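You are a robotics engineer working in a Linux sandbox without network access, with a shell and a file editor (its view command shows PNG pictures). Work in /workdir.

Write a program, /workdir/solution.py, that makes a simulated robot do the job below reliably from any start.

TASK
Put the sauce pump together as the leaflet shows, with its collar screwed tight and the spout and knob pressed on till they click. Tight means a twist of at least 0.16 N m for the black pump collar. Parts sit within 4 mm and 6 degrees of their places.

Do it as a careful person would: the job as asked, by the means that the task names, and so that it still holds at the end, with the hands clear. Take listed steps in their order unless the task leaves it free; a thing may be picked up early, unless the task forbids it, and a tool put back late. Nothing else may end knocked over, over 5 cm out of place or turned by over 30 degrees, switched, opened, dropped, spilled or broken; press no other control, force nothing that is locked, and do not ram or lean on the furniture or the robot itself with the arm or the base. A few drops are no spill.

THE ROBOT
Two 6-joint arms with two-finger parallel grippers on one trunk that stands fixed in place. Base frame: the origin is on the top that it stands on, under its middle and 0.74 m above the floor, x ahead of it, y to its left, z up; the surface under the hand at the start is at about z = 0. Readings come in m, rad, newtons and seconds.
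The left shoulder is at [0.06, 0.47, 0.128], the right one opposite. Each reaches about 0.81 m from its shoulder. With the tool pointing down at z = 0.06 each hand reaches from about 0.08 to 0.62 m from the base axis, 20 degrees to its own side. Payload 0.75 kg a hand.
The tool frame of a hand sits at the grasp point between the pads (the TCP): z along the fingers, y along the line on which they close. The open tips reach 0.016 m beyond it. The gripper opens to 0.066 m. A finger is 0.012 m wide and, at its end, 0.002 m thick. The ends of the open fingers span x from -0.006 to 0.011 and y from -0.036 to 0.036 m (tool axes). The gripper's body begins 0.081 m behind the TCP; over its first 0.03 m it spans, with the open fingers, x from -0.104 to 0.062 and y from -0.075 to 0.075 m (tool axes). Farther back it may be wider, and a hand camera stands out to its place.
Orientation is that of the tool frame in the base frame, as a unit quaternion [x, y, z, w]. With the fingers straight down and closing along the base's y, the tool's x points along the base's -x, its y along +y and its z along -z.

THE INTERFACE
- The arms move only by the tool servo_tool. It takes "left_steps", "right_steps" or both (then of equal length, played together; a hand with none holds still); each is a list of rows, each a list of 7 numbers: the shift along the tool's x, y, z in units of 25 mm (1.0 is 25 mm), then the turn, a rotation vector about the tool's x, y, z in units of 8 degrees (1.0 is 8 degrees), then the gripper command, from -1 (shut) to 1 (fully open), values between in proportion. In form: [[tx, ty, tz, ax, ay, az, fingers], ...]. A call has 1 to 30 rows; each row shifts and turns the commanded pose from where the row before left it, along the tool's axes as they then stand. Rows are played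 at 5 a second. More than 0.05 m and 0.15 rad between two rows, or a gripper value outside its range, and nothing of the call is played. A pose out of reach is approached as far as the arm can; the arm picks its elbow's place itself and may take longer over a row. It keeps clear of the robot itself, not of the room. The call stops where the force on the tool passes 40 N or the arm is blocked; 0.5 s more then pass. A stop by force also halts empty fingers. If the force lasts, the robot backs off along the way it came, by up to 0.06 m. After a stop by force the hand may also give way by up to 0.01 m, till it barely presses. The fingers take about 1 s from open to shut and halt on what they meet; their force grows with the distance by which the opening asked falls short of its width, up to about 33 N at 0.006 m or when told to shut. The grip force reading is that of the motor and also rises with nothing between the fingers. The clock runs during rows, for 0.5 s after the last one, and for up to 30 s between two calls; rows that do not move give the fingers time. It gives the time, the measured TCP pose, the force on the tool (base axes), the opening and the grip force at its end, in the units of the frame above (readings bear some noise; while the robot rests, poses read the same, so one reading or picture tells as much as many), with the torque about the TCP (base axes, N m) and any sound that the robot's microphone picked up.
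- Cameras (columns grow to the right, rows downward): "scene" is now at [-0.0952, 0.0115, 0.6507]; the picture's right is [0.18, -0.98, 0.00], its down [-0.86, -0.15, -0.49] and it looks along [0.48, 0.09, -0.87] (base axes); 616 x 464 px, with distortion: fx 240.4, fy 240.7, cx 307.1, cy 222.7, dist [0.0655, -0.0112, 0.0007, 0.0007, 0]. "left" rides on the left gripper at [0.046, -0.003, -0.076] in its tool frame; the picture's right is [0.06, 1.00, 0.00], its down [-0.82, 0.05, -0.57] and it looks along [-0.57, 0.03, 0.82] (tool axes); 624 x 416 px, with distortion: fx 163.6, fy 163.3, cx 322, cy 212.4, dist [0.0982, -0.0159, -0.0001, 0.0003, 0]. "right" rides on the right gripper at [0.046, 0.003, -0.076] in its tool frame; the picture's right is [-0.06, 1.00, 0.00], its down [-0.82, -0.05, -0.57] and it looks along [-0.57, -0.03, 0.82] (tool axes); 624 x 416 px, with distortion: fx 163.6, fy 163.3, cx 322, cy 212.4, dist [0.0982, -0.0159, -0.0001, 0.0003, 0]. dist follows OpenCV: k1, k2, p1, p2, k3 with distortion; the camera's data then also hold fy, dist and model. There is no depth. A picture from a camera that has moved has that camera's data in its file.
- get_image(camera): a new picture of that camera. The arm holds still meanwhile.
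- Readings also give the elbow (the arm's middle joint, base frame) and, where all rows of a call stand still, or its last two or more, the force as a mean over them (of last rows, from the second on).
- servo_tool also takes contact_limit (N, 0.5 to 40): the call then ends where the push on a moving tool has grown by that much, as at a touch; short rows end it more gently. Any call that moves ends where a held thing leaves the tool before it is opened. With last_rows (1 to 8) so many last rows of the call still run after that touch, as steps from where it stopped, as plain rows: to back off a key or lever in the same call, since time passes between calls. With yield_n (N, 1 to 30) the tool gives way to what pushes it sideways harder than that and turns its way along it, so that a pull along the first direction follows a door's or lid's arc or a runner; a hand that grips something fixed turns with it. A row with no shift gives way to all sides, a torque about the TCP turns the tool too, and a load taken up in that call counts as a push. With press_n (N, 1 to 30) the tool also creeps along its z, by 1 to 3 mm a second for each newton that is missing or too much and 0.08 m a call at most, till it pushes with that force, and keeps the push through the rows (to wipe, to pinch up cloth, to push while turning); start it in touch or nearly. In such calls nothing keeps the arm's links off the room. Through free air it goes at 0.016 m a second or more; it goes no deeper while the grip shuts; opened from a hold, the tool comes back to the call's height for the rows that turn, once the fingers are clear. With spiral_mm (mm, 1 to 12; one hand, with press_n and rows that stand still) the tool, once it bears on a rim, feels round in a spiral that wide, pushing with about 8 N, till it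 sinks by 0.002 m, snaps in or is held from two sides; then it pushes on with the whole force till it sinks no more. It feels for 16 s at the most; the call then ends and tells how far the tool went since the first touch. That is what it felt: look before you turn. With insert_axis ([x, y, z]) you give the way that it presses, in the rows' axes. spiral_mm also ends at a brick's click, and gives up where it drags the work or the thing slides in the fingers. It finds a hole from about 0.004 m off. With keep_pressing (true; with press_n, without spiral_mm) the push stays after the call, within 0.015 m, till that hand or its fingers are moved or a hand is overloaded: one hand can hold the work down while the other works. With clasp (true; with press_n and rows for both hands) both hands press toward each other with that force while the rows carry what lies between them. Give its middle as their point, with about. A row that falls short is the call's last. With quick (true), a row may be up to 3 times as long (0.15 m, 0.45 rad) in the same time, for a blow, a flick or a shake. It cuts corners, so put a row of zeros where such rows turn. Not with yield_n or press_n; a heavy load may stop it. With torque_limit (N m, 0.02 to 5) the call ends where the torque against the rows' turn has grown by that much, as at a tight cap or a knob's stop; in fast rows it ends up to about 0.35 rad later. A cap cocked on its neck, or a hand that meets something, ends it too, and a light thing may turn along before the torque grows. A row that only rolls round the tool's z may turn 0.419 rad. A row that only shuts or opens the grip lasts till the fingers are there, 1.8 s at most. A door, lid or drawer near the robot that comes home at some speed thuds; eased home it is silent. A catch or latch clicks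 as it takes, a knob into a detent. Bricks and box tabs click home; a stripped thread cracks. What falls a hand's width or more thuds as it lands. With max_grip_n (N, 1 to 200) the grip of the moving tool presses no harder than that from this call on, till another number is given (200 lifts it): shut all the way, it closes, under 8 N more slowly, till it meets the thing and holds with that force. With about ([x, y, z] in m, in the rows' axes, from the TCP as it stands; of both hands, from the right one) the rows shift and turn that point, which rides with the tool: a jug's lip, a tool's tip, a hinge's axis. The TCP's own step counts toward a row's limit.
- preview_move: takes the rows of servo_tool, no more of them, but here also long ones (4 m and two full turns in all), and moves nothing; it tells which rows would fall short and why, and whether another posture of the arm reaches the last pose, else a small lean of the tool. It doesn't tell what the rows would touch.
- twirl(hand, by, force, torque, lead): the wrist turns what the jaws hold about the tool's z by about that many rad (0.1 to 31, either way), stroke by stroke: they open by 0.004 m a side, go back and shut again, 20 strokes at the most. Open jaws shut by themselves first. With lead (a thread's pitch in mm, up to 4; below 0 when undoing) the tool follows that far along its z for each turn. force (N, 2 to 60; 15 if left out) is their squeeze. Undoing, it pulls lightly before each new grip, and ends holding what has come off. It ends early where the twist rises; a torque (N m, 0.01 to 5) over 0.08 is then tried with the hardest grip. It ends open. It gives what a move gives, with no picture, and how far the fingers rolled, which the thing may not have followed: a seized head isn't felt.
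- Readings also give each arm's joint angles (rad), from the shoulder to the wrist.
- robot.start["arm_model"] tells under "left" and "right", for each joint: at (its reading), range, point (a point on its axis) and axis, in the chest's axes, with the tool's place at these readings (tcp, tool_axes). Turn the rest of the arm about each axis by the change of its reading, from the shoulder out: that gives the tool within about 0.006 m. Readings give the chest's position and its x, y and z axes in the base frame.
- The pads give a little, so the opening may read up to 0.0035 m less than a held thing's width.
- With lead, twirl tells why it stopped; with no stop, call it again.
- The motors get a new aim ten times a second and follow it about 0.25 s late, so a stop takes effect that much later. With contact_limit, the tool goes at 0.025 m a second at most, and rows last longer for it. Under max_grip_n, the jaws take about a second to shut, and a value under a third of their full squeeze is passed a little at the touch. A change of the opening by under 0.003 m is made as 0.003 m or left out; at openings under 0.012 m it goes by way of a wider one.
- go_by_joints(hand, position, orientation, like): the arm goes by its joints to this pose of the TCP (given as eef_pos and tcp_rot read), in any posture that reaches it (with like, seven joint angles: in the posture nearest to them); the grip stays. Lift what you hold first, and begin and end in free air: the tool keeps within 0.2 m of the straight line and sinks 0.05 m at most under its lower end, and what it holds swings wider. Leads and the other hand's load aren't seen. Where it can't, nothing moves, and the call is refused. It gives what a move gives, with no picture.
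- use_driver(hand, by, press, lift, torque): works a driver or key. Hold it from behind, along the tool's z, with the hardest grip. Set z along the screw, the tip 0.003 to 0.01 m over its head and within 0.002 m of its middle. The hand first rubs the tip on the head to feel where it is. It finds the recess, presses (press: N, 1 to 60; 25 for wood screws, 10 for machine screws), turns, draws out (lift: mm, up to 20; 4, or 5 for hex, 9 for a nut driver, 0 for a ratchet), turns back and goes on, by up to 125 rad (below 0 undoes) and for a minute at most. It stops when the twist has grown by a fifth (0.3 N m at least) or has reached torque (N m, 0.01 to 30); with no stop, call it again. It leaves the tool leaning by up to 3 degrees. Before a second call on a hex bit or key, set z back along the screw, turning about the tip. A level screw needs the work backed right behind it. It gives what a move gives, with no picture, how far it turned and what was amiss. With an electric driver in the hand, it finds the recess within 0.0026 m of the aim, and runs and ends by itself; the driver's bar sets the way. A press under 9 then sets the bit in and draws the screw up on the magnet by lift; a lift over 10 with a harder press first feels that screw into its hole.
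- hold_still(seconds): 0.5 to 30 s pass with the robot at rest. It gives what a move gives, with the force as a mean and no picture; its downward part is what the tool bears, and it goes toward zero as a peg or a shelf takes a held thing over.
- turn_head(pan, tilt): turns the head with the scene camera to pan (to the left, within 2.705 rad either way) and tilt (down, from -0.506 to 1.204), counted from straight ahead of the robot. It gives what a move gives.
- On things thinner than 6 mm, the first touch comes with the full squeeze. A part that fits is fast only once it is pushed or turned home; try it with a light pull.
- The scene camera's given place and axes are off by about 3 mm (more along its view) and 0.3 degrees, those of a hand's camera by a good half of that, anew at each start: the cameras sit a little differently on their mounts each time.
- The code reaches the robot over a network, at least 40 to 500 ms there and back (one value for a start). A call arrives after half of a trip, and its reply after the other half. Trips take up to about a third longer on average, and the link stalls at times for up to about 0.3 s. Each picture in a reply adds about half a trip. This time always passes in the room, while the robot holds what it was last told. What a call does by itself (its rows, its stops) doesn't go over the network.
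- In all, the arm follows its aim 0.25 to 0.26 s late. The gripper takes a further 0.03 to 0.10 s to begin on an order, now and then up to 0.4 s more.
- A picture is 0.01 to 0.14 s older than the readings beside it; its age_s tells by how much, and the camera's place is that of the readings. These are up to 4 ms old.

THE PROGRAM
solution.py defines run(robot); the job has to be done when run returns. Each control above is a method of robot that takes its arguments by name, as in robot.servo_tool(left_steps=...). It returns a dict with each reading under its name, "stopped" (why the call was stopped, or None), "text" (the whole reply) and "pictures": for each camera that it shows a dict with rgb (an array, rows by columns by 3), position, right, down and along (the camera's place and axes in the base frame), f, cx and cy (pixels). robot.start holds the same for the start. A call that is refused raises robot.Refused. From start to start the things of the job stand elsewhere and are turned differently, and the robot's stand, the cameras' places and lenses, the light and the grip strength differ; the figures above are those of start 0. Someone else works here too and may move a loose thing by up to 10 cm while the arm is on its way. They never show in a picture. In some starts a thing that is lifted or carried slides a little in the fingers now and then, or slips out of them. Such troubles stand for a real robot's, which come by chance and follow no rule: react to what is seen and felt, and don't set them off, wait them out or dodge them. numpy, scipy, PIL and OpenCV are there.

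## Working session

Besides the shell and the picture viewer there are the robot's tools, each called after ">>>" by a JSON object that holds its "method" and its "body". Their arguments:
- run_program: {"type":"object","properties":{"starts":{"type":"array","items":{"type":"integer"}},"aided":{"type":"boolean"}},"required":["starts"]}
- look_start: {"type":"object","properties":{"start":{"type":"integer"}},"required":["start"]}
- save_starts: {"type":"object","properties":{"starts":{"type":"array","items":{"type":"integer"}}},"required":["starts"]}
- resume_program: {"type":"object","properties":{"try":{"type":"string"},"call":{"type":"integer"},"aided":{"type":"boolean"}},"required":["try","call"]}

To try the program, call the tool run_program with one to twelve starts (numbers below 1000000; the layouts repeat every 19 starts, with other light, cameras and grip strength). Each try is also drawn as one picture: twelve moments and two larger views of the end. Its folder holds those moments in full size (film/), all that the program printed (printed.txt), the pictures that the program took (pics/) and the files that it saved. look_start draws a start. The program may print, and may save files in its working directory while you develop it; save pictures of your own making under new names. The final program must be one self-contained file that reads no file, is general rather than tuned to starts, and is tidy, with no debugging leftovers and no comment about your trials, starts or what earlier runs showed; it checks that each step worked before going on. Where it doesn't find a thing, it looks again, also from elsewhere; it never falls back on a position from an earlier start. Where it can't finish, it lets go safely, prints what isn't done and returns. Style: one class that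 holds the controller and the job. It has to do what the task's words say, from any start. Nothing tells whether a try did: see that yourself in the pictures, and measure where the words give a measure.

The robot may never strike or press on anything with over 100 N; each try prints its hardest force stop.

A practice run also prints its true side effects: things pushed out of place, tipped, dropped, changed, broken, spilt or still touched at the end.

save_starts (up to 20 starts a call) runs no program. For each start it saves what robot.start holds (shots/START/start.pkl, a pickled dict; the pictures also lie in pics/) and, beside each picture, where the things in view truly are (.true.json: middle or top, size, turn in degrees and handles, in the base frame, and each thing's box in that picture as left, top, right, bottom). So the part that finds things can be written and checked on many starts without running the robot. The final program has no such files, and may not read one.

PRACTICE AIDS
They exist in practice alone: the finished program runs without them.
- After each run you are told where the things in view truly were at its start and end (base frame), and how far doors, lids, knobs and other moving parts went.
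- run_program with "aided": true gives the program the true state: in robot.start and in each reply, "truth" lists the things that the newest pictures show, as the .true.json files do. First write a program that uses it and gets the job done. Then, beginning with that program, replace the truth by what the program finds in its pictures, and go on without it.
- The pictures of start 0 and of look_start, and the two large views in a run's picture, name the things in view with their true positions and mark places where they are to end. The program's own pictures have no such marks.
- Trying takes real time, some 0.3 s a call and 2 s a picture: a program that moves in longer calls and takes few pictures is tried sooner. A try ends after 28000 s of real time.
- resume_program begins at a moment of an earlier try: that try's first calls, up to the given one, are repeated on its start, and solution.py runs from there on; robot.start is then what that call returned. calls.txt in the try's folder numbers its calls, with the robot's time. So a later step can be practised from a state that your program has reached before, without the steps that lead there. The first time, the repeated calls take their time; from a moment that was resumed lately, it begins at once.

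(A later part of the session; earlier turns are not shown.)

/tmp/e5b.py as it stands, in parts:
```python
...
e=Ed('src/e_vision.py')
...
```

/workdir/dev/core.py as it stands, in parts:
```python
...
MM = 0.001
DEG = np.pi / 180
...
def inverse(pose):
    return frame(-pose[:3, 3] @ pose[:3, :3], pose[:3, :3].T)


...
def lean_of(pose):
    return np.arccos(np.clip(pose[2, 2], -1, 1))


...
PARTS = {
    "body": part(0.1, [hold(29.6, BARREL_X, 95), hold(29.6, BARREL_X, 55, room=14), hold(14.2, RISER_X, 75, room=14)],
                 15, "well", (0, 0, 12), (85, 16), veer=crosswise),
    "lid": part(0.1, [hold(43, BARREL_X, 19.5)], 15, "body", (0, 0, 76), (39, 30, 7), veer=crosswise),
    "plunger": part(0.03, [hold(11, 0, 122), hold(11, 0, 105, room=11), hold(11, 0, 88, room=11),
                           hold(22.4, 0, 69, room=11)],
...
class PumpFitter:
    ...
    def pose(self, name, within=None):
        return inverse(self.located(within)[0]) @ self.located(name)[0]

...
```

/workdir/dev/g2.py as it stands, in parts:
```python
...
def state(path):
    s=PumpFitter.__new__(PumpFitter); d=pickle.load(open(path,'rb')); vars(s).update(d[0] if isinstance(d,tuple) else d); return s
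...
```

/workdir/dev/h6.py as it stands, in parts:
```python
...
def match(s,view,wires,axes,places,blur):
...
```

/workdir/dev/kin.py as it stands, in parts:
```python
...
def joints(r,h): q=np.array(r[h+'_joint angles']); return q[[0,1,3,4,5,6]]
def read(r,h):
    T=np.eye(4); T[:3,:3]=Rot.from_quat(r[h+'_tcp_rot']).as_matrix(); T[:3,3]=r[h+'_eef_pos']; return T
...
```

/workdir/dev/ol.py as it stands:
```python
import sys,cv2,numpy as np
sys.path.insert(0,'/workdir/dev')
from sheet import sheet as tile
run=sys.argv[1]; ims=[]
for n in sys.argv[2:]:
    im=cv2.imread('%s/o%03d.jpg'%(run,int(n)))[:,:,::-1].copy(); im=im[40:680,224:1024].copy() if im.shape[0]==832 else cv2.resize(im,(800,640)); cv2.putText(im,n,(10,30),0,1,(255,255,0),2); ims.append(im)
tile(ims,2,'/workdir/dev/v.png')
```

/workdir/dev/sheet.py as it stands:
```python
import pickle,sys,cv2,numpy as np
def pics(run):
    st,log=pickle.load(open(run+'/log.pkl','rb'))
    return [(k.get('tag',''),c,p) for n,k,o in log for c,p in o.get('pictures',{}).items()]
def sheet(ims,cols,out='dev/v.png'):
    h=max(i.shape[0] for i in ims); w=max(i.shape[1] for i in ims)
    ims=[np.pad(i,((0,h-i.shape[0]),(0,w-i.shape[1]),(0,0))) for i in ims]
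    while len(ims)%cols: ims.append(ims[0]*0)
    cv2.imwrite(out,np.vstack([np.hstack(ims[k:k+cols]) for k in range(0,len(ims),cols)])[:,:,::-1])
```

View /workdir/dev/v.png

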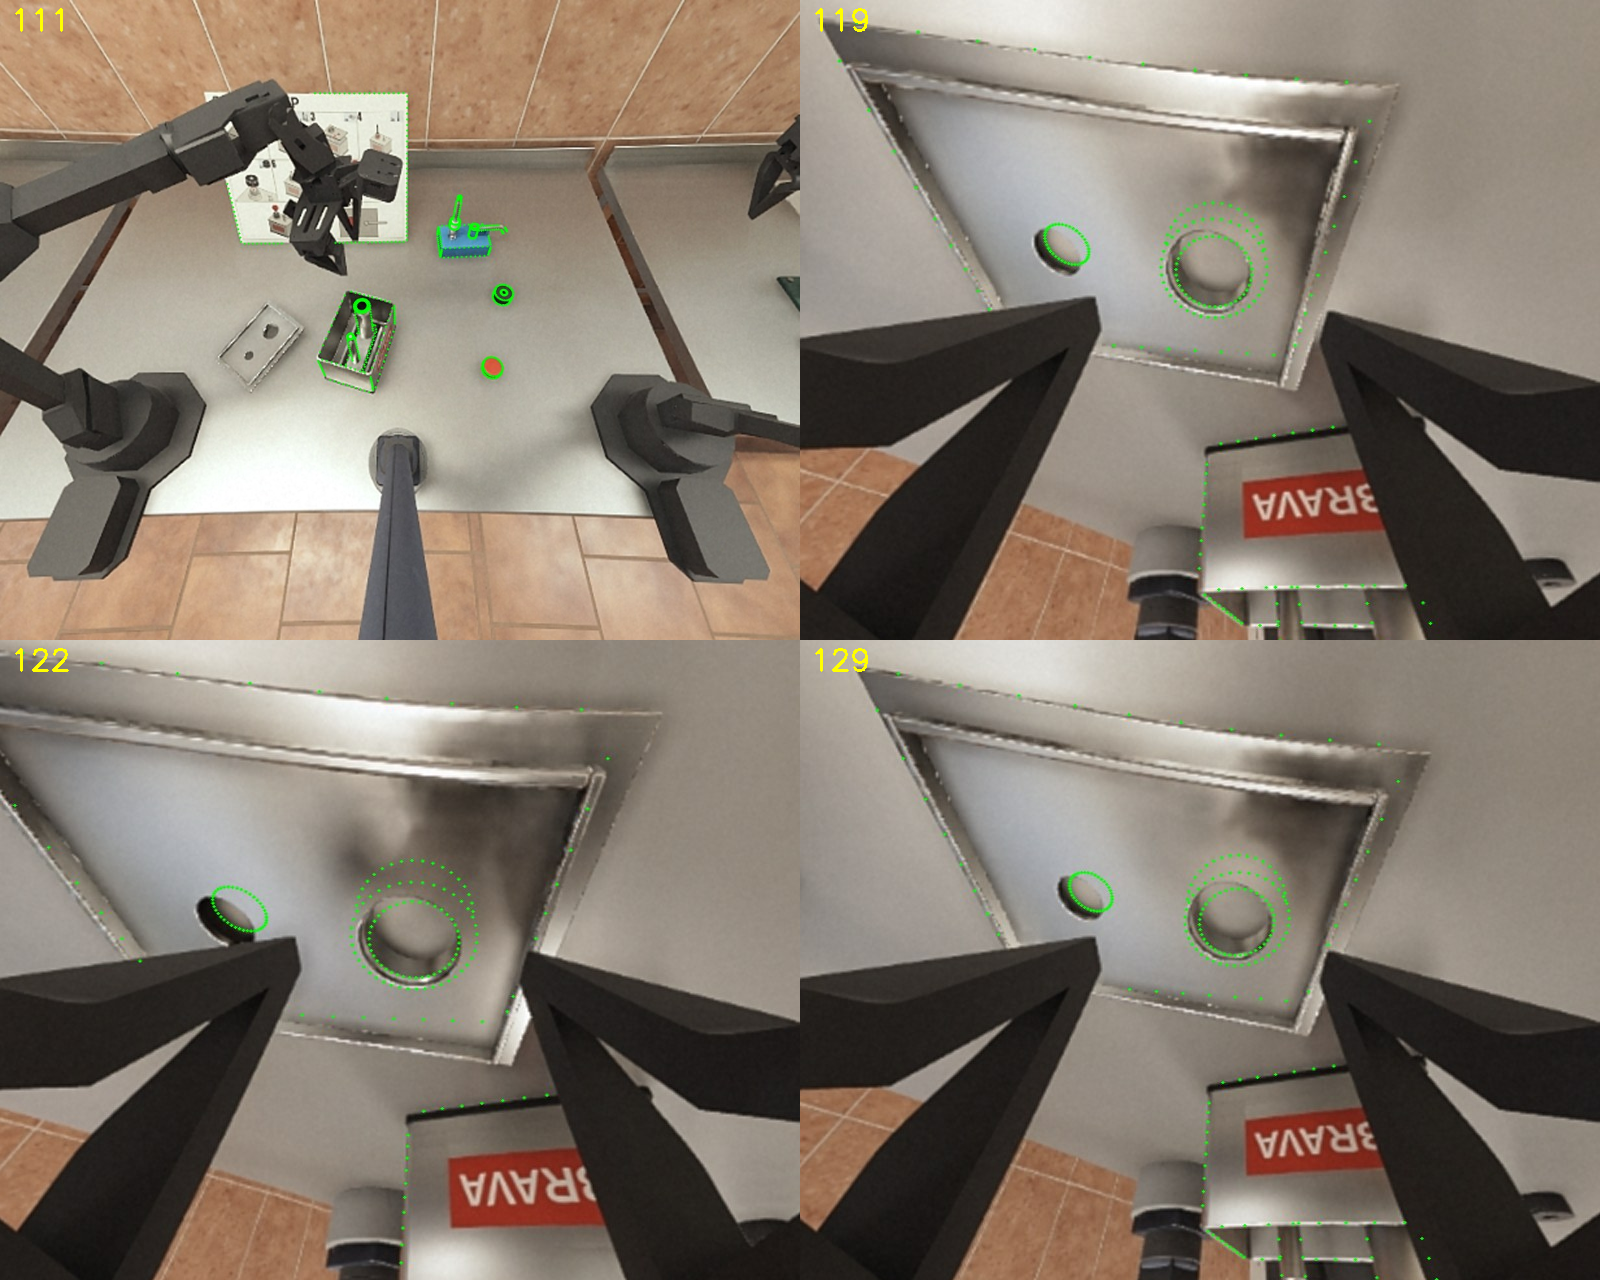

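```bash
cd /workdir && python3 dev/ol.py runs/044_start12 514 522 533 604
```

```text
(no output)
```

View /workdir/dev/v.png

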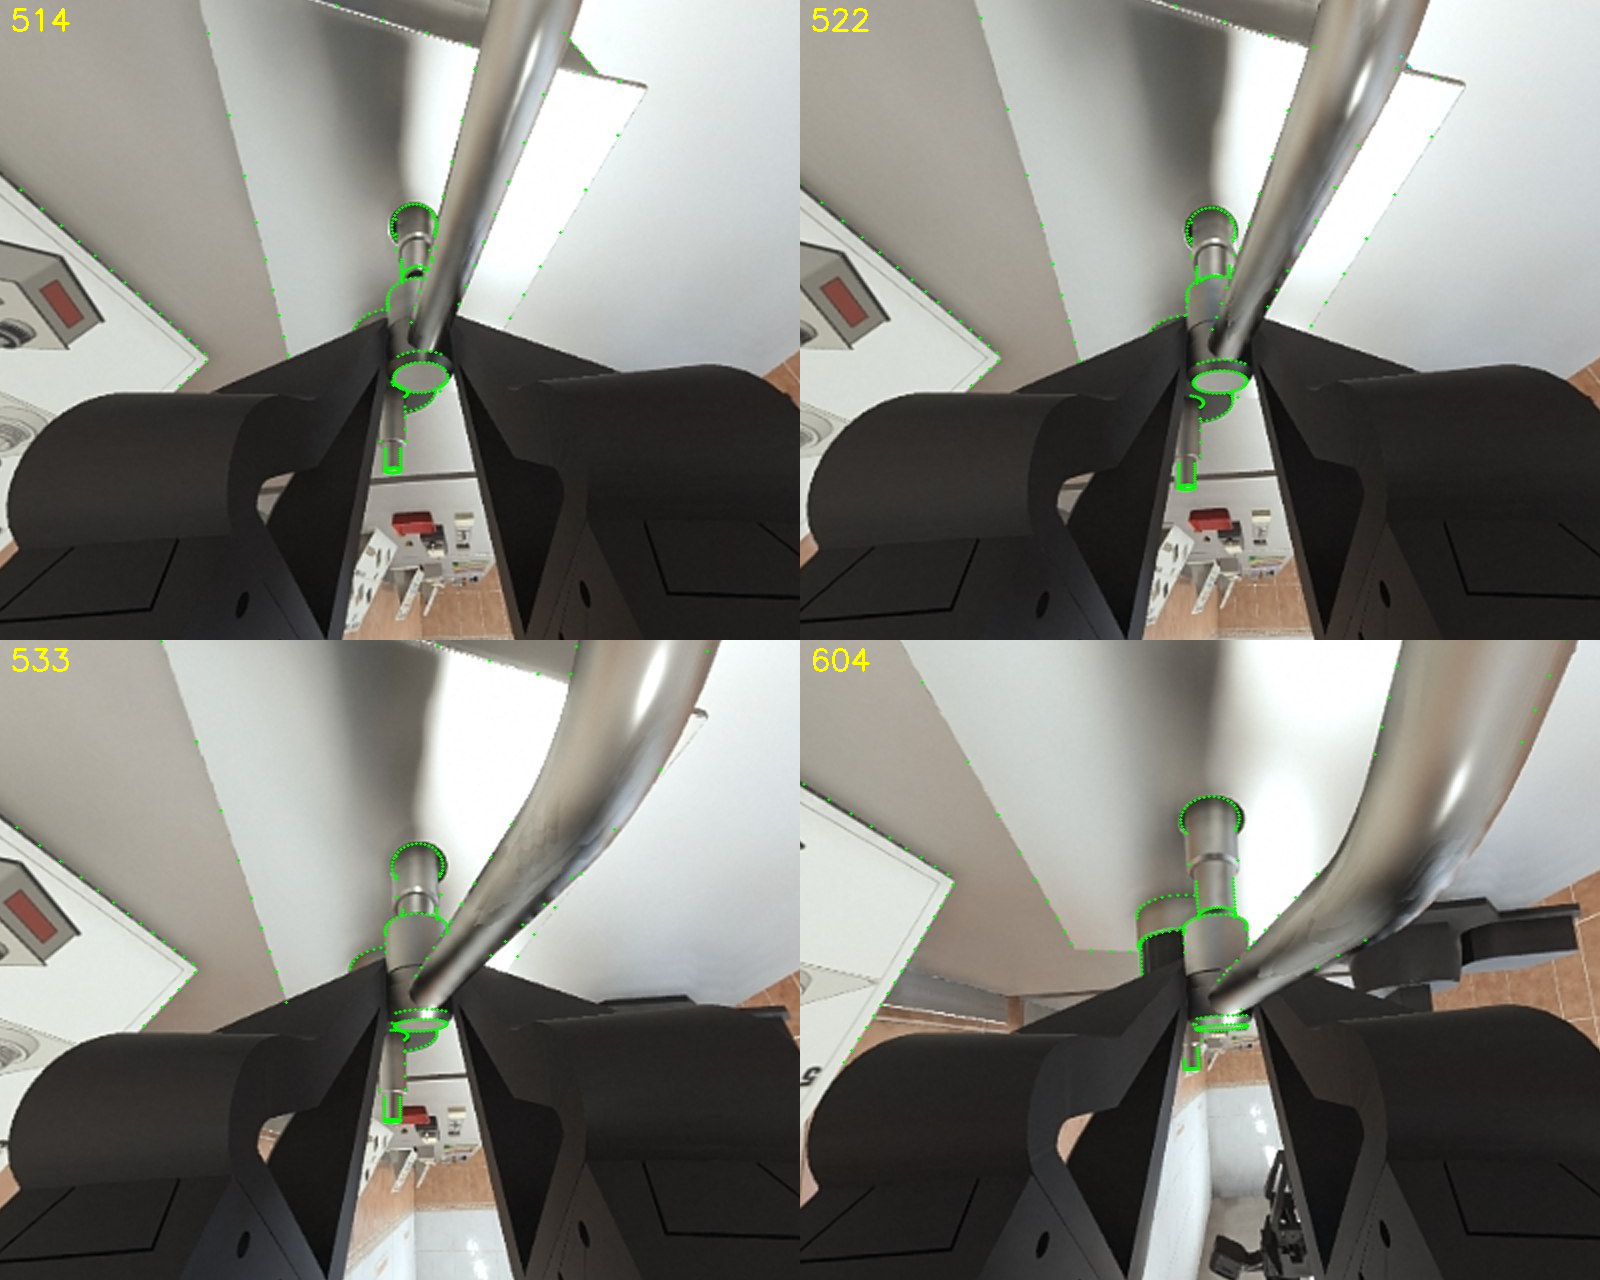

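```bash
cd /workdir && cat > dev/g6.py <<'E'
exec(open('/workdir/dev/g2.py').read().split('if __name__')[0])
run,name,base,lo,hi=sys.argv[1:6]
for p in sorted(glob.glob('runs/'+run+'/look*.pkl'),key=lambda p:int(p.split('look')[1][:-4])):
    n=int(p.split('look')[1][:-4])
    if int(lo)<=n<=int(hi):
        s=state(p); P=inverse(s.pose(base)@PARTS[name].seat)@s.pose(name); print(n,np.round(P[:3,3]/MM,1),'lean %.1f'%(lean_of(P)/DEG),np.round(s.joints['right'],2) if n==int(lo) else '')
E
python3 dev/g6.py 044_start12 spout body 509 690; awk '$1>=540 && $1<=575' runs/044_start12/log.txt | grep -E "push|glide|look|stir" | cut -c1-130
```

```text
509 [ 2.7 -0.9 33. ] lean 0.4 [ 1.08  0.68  0.77  0.17  1.39 -0.36]
510 [ 0.8 -0.6 32.9] lean 0.3 
514 [-0.1  1.1 19.8] lean 0.0 
522 [-2.9 -0.8 11. ] lean 1.0 
533 [-0.8  1.6  8.2] lean 0.3 
536 [-1.3 -0.6 15.8] lean 0.5 
538 [-2.5 -0.4 32.3] lean 0.9 
540 [-0.5 -0.1 32.3] lean 0.2 
541 [-2.1 -1.5 33. ] lean 0.1 
545 [ 0.2 -0.2 18.5] lean 0.2 
550 [-0.   0.2 11.8] lean 0.4 
555 [-1.2  0.4 11.6] lean 0.3 
558 [ 0.9  1.  22.8] lean 0.2 
565 [-1.9  0.1 12. ] lean 0.7 
571 [ 1.1  1.9 10.7] lean 0.0 
574 [-0.1 -0.5 22. ] lean 0.3 
582 [-0.2  0.3 10.9] lean 0.6 
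593 [ 0.   1.2 10.3] lean 0.8 
596 [ 0.4 -1.5 17.2] lean 0.4 
604 [-1.9  0.6 12.3] lean 0.7 
606 [-2.2  1.9 30.5] lean 0.2 
608 [ 1.6 -0.5 29.6] lean 0.5 
609 [-0.5 -1.8 30.5] lean 0.4 
613 [ 0.6  0.3 17.9] lean 0.2 
621 [-2.2  0.8 12.2] lean 0.9 
631 [-0.4  1.1 11.8] lean 0.3 
634 [ 0.6 -2.  20.9] lean 0.0 
641 [-1.4 -0.3 12.4] lean 0.7 
651 [-0.   2.2 12.3] lean 0.5 
654 [ 1.1 -0.1 21.6] lean 0.2 
663 [-1.5 -0.2 12.1] lean 0.8 
673 [-1.4  1.5 12.3] lean 0.5 
676 [ 1.8  0.7 21.9] lean 0.3 
681 [-0.9  0.5 12.1] lean 0.5 
683 [-2.2 -0.2 29.4] lean 0.5 
685 [ 1.7 -2.4 31.7] lean 0.5 
686 [-0.  -3.5 32.5] lean 0.5 
690 [ 1.3  1.1 15.3] lean 0.1 
540  1432      look right leaflet:0.90 body:0.84 lid:0.86 collar:0.89 spout:0.78 | err body(0.8 1.5 0.2 -0.6 1.1) spout(-0.0 1.4 1
541  1432      look scene well:0.90 holder:0.88 leaflet:0.90 body:0.77 lid:0.87 plunger:0.84 collar:0.88 spout:0.85 knob:0.88 | er
542  1436      glide right z 167.2 err [-1.   0.2  1.5] 0.2 F [6.3 9.5 0.5] w 17.6 T 0.06
543  1437      push  right z 159.0 err [-0.2  0.4 -2.7] 0.2 F [-2.2 -3.1  1. ] w 17.6 T 0.06
544  1438      push  right z 158.2 err [-0.4  0.3  0.5] 0.2 F [0.7 1.3 3.3] w 17.6 T 0.08
545  1438      look right leaflet:0.90 body:0.85 lid:0.88 plunger:0.88 collar:0.89 spout:0.79 | err body(0.8 1.5 0.2 -0.6 1.2) spo
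546  1441      push  right z 157.2 err [-0.5  0.3 -0.4] 0.2 F [-3.9 -5.4 -1.2] w 17.6 T 0.07
547  1442      push  right z 153.6 err [ 0.4 -0.  -0.1] 0.3 F [1.1 1.  3.4] w 17.6 T 0.03
548  1443      push  right z 151.4 err [ 0.2 -0.   1.7] 0.6 F [ 0.4 -0.2  6.5] w 17.6 T 0.04
549  1444      push  right z 151.4 err [0.1 0.  5.7] 0.4 F [-0.4 -1.3  8.1] w 17.6 T 0.01
550  1444      look right leaflet:0.86 body:0.87 lid:0.85 plunger:0.90 collar:0.85 spout:0.81 | err spout(-0.4 1.7 0.4 -0.7 -0.4)
551  1447      push  right z 153.3 err [ 0.9 -1.1  4.1] 0.3 F [-0.1 -0.6 -1.4] w 17.6 T 0.08
551  1447      stir right [310.9 70.2 149.1 y90 l139.8] [311.8 71.5 128.3 y-108 l1.3] 0.0034 0.02618
552  1452       push  right z 151.2 err [-0.6  0.7  2.2] 0.5 F [-5.4 -7.7 -1.2] w 17.6 T 0.11
553  1454       push  right z 151.3 err [0.8 1.  2.2] 0.3 F [ 7.8 10.4  0.3] w 17.6 T -0.03
554  1455      push  right z 151.3 err [0.7 1.1 5. ] 0.3 F [ 0.1 -1.8  7.1] w 17.6 T -0.08
555  1455      look right leaflet:0.89 body:0.87 lid:0.85 plunger:0.91 collar:0.89 spout:0.80 | err spout(-0.2 1.4 0.7 -0.9 -1.3)
556  1458      push  right z 163.5 err [ 0.2 -0.8  0.2] 0.5 F [ 0.4  0.4 -5.8] w 17.6 T -0.07
557  1459      push  right z 162.6 err [ 0.5 -0.6  3.3] 0.3 F [ 0.2 -0.4  2.2] w 17.6 T 0.05
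558  1459      look right leaflet:0.90 body:0.86 lid:0.88 plunger:0.89 collar:0.91 spout:0.81 | err body(1.0 1.6 0.2 -0.6 1.3) spo
559  1462      push  right z 159.8 err [ 0.1 -0.5  0.5] 0.4 F [-4.6 -7.4 -1.7] w 17.6 T 0.09
560  1463      push  right z 158.7 err [ 0.8 -0.2 -0.5] 0.3 F [3.3 4.6 1.5] w 17.6 T 0.10
561  1464      push  right z 157.9 err [ 0.2 -0.1 -1.3] 0.3 F [4.1 5.8 1.6] w 17.6 T 0.04
562  1466      push  right z 155.1 err [ 0.4 -0.7 -0.2] 0.3 F [1.3 1.8 2.7] w 17.6 T 0.09
563  1467      push  right z 152.6 err [-1.2  0.2  1.4] 0.4 F [1.1 0.9 2.2] w 17.6 T 0.10
564  1468      push  right z 151.7 err [0.5 1.8 4.4] 0.7 F [3.1 3.4 8.1] w 17.6 T 0.03
565  1468      look right leaflet:0.88 body:0.84 lid:0.88 plunger:0.90 collar:0.88 spout:0.83 | err spout(-0.1 1.7 0.9 -1.2 -0.5)
566  1470      push  right z 153.3 err [0.2 0.6 4.2] 0.2 F [ 1.1  1.8 -1.8] w 17.6 T 0.05
566  1470      stir right [311.2 70.6 149.1 y90 l140.2] [311.7 73.1 128.7 y-108 l2.2] 0.0042 0.02618
567  1476       push  right z 151.6 err [-1.4  1.7  2.4] 0.1 F [-3.4 -6.5 -0.9] w 17.6 T 0.05
568  1481       push  right z 151.2 err [ 1.1 -1.   2. ] 0.2 F [ 7.3 10.   0.7] w 17.6 T -0.03
569  1482       push  right z 150.7 err [ 1.2 -1.1  1.6] 0.2 F [ 6.6 10.1 -1. ] w 17.6 T -0.05
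570  1483      push  right z 150.4 err [ 1.4 -1.4  4.7] 0.5 F [-0.8 -2.6  7. ] w 17.6 T -0.03
571  1483      look right leaflet:0.87 body:0.85 lid:0.86 plunger:0.90 collar:0.90 spout:0.84 | err spout(-1.0 1.8 0.5 -1.2 -0.6)
572  1486      push  right z 163.0 err [ 0.4 -0.1  0.6] 0.3 F [ 1.3  2.6 -5.3] w 17.6 T -0.05
573  1488      push  right z 161.7 err [-0.7  0.7  3.3] 0.4 F [0.4 0.7 3.6] w 17.6 T 0.06
574  1488      look right leaflet:0.90 body:0.84 lid:0.86 collar:0.88 spout:0.79 | err body(1.0 1.5 0.3 -0.6 1.4) spout(-0.8 1.5 0
575  1490      push  right z 159.1 err [-0.7  0.3  0.7] 0.4 F [-1.5 -0.6  2.1] w 17.6 T 0.09
```

```bash
cd /workdir && cat > dev/s1.py <<'E'
import glob,re,numpy as np
rows=[]
for f in sorted(glob.glob('runs/0[234]*_start*/log.txt')):
    inap=None;k=0
    for l in open(f):
        m=re.match(r' *(\d+) +(\d+) ( *) (\S+)',l)
        if not m: continue
        d=len(m[3]); w=m[4]
        if w=='approach': inap=d;k=0;nm=l.split()[4]; continue
        if inap is not None and d<=inap: inap=None
        if inap is not None and w=='glide' and d==inap+1:
            k+=1; e=np.array(re.search(r'err \[(.*?)\]',l)[1].split(),float); F=np.array(re.search(r'F \[(.*?)\]',l)[1].split(),float)
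            rows.append((np.linalg.norm(e),e[2],F[2],k,nm,f.split('/')[1],m[1]))
print(len(rows)); a=np.array([r[:3] for r in rows]); print(np.percentile(a,[50,90,99,99.9],axis=0).round(1))
for r in sorted(rows,key=lambda r:-r[1])[:34]:
    if r[5]!='044_start13': print('%.1f %.1f %.1f'%r[:3],*r[3:])
print(); 
for r in sorted(rows,key=lambda r:-r[2])[:24]:
    if r[5]!='044_start13': print('%.1f %.1f %.1f'%r[:3],*r[3:])
E
python3 dev/s1.py; python3 dev/ol.py runs/044_start9 213 220
```

```text
2348
[[ 1.3 -0.   2.8]
 [ 2.6  1.3  4. ]
 [ 4.8  3.7 13. ]
 [12.7 10.4 30.2]]
13.9 10.6 5.4 3 spout 042_start10 226
10.5 9.9 16.4 5 spout 037_start3 399
6.9 5.2 13.5 2 body 031_start65 87
4.8 4.8 -4.7 4 collar 022_start64 252
4.6 4.5 -1.3 5 collar 022_start58 246
4.8 4.4 12.6 3 body 031_start65 70
4.5 4.3 1.7 4 collar 032_start76 238
4.4 4.3 -3.2 3 collar 033_start11 269
4.8 4.3 -3.3 4 spout 042_start17 243
5.6 4.2 3.4 1 body 037_start1 47
4.2 4.1 -0.6 1 plunger 044_start6 169
4.4 3.8 0.3 1 collar 021_start56 239
5.0 3.8 16.7 4 body 031_start65 72
3.9 3.7 22.5 5 body 031_start65 56
4.1 3.7 2.9 1 collar 032_start80 232
5.6 3.7 17.4 3 spout 037_start1 485
4.8 3.7 0.8 1 collar 044_start12 280
4.2 3.6 -2.5 5 plunger 020_start46 159
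4.2 3.6 -2.8 5 knob 020_start51 422
3.7 3.6 9.4 3 body 031_start65 52
4.5 3.6 0.3 2 plunger 034_start12 183
5.7 3.6 28.8 4 spout 037_start1 487
5.6 3.6 33.1 5 spout 037_start1 489
3.5 3.5 -4.4 4 collar 022_start60 361
4.2 3.5 0.9 1 knob 022_start60 528

5.6 3.6 33.1 5 spout 037_start1 489
5.7 3.6 28.8 4 spout 037_start1 487
3.9 3.7 22.5 5 body 031_start65 56
5.1 3.5 22.3 5 body 031_start65 74
3.8 2.0 20.6 5 plunger 044_start9 342
0.8 0.6 17.5 5 spout 043_start1 344
5.6 3.7 17.4 3 spout 037_start1 485
5.0 3.8 16.7 4 body 031_start65 72
10.5 9.9 16.4 5 spout 037_start3 399
1.3 1.0 15.7 5 spout 042_start3 402
3.6 3.5 15.6 4 body 031_start65 54
4.0 2.3 15.5 4 plunger 044_start9 340
4.2 2.5 15.4 3 plunger 044_start9 338
6.9 5.2 13.5 2 body 031_start65 87
1.5 1.5 13.1 5 spout 042_start0 263
```

View /workdir/dev/v.png

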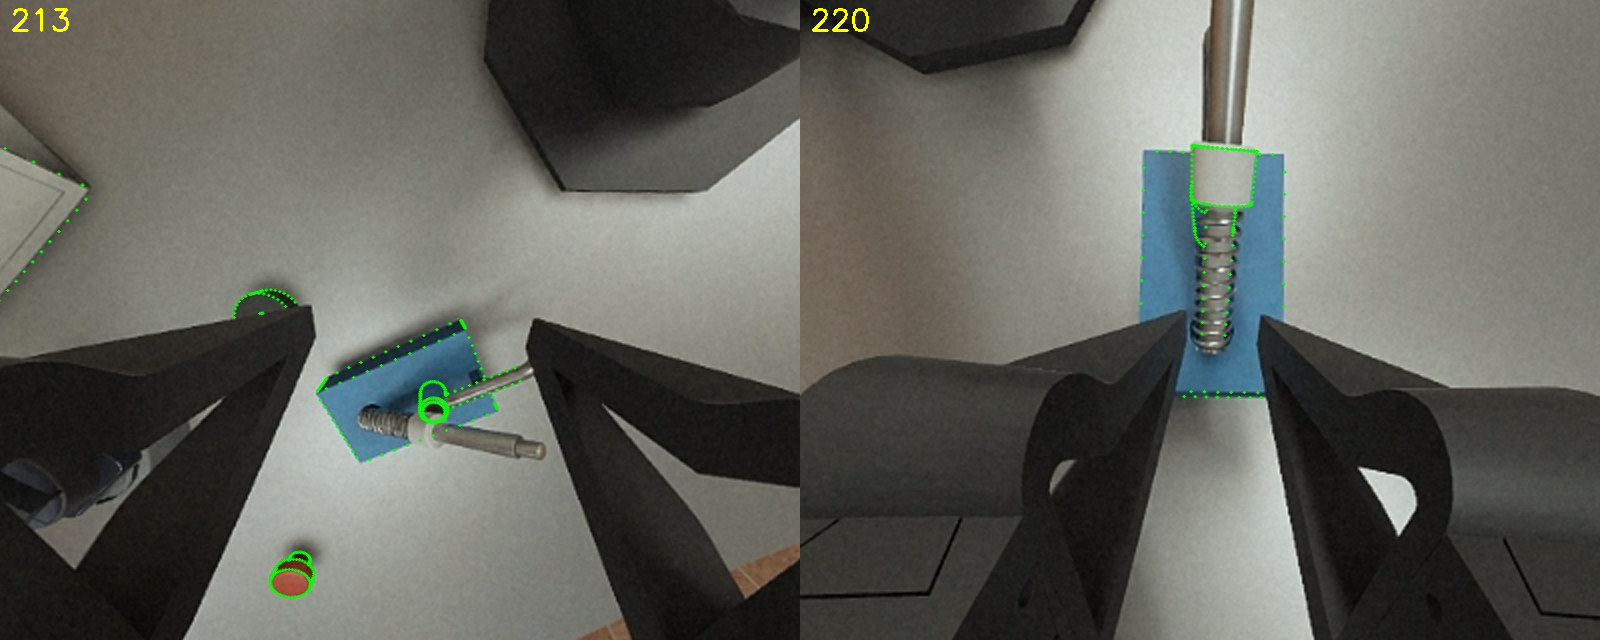

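```bash
cd /workdir && grep -n -A8 "^def pose_keys" src/b_shapes.py && grep -n -A12 "^def distinct" src/b_shapes.py && grep -n -A22 "^def colour_map" src/b_shapes.py
```

```text
358:def pose_keys(model, axes, places):
359-    """Keys that lie less than 1 apart for poses of a model that are much alike."""
360-    return np.c_[(places + axes @ model.middle) / 0.01, 5 * axes[..., 2], axes[..., 0] * model.period]
361-
362-
363-def distinct(keys, scores, apart, count):
364-    """The indices of the best scores whose keys lie this far apart."""
365-    order, chosen = np.argsort(-scores), []
366-    while len(order) and len(chosen) < count:
363:def distinct(keys, scores, apart, count):
364-    """The indices of the best scores whose keys lie this far apart."""
365-    order, chosen = np.argsort(-scores), []
366-    while len(order) and len(chosen) < count:
367-        chosen.append(order[0])
368-        order = order[np.linalg.norm(keys[order] - keys[order[0]], axis=1) > apart]
369-    return chosen
370-
371-
276:def colour_map(view, colour):
277-    """From -1 (surely not) to 1 (surely) for each pixel."""
278-    if colour not in view.maps:
279-        red, green, blue = np.moveaxis(cv2.GaussianBlur(view.rgb, (0, 0), 0.7), 2, 0)
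280-        value = np.maximum(np.maximum(red, green), blue)
281-        usual = np.percentile(value[view.mask != COVERED], 65)
282-        if colour == "plain":
283-            level = 2 - cv2.morphologyEx(np.sqrt(value), cv2.MORPH_GRADIENT, np.ones((3, 3))) * 2.5
284-            level = np.minimum(level, (value / usual - 0.5) * 8)
285-        elif colour == "busy":
286-            level = cv2.morphologyEx(cv2.GaussianBlur(view.tones, (0, 0), 0.8), cv2.MORPH_GRADIENT, np.ones((3, 3)))
287-            level = cv2.erode(cv2.dilate(level.mean(2), np.ones((5, 5))), np.ones((7, 7)))
288-            level = 1.5 * np.log2((level + 0.01) / (1.5 * np.median(level) + 6))
289-            level = np.minimum(level, (1 - 2 * colour_map(view, "blue").clip(0)).clip(-1, view.mask != STALE))
290-        else:
291-            level = {"red": ((red - green) / (red + 15) - 0.31) * 10, "blue": ((blue - red) / (blue + 15) - 0.27) * 8,
292-                     "dark": (0.53 - value / usual) * 9, "bright": (blue / usual - 0.85) * 6}[colour]
293-        view.maps[colour] = (level.clip(-1, 1) * (view.mask != COVERED)).astype(np.float32)
294-    return view.maps[colour]
295-
296-
297-def edge_field(view, blur):
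298-    """Blurred edge strength as a vector of twice the edge's angle: clutter cancels out in it."""
```

```bash
cd /workdir; ls; ls dev src; cmp solution.py dev/solution_22tries.py && echo same; wc -l solution.py src/*.py; ls runs | tail -8
```

```text
dev
pics
runs
shots
solution.py
src
start0
dev:
a.txt
build.sh
c1.py
c2.py
c3.py
c4.py
c5.py
core.py
dbg.py
dim.json
dv.py
e1.py
e2.py
e3.py
e4.py
ed.py
f0.pkl
f1.pkl
f10.pkl
f11.pkl
f12.pkl
f13.pkl
f14.pkl
f15.pkl
f16.pkl
f17.pkl
f18.pkl
f2.pkl
f3.pkl
f4.pkl
f5.pkl
f6.pkl
f7.pkl
f8.pkl
f9.pkl
g1.py
g2.py
g3.py
g4.py
g5.py
g6.py
h1.py
h2.py
h3.out
h3.py
h4.py
h4_base.out
h4_base2.out
h4_new.out
h4_new2.out
h5.py
h6.py
h7.py
h_body.png
h_collar.png
h_knob.png
h_lid.png
h_plunger.png
h_spout.png
hunts
hunts.json
kin.py
l1.py
lf.py
lf2.py
lf3.py
lf4.py
lf5.py
lib0.py
lk.py
m0.png
m1.png
m2.png
m3.png
m4.png
mo.py
mo2.py
ol.py
ov.py
p1.py
s0.png
s1.png
s1.py
s10.png
s11.png
s12.png
s13.png
s14.png
s15.png
s16.png
s17.png
s18.png
s2.png
s2.py
s3.png
s4.png
s5.png
s6.png
s7.png
s8.png
s9.png
sd.py
sheet.py
sl.py
smoke.py
solution_22tries.py
src_022
src_031
src_035
src_037
src_042
sum.sh
t1.py
t2.py
t3.py
t4.py
t5.py
t6.py
t7.py
tab.py
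todo.txt
tools.py
tr.py
u1.py
u2.py
u3.py
unused.py
v.png
v1.png
v2.png
v3.png
v4.png
v5.png
vd.py
vis.py
vs.py
x1.py
x2.py
x3.py
x4.py
x5.py
x6.py
x7.py
x8.py

src:
a_base.py
b_shapes.py
c_job.py
d_filter.py
e_vision.py
f_motion.py
g_plan.py
h_steps.py
same
  1870 solution.py
   154 src/a_base.py
   371 src/b_shapes.py
    79 src/c_job.py
   214 src/d_filter.py
   401 src/e_vision.py
   191 src/f_motion.py
   192 src/g_plan.py
   395 src/h_steps.py
  3867 total
043_start5
043_start7
044_start11
044_start12
044_start13
044_start4
044_start6
044_start9
```

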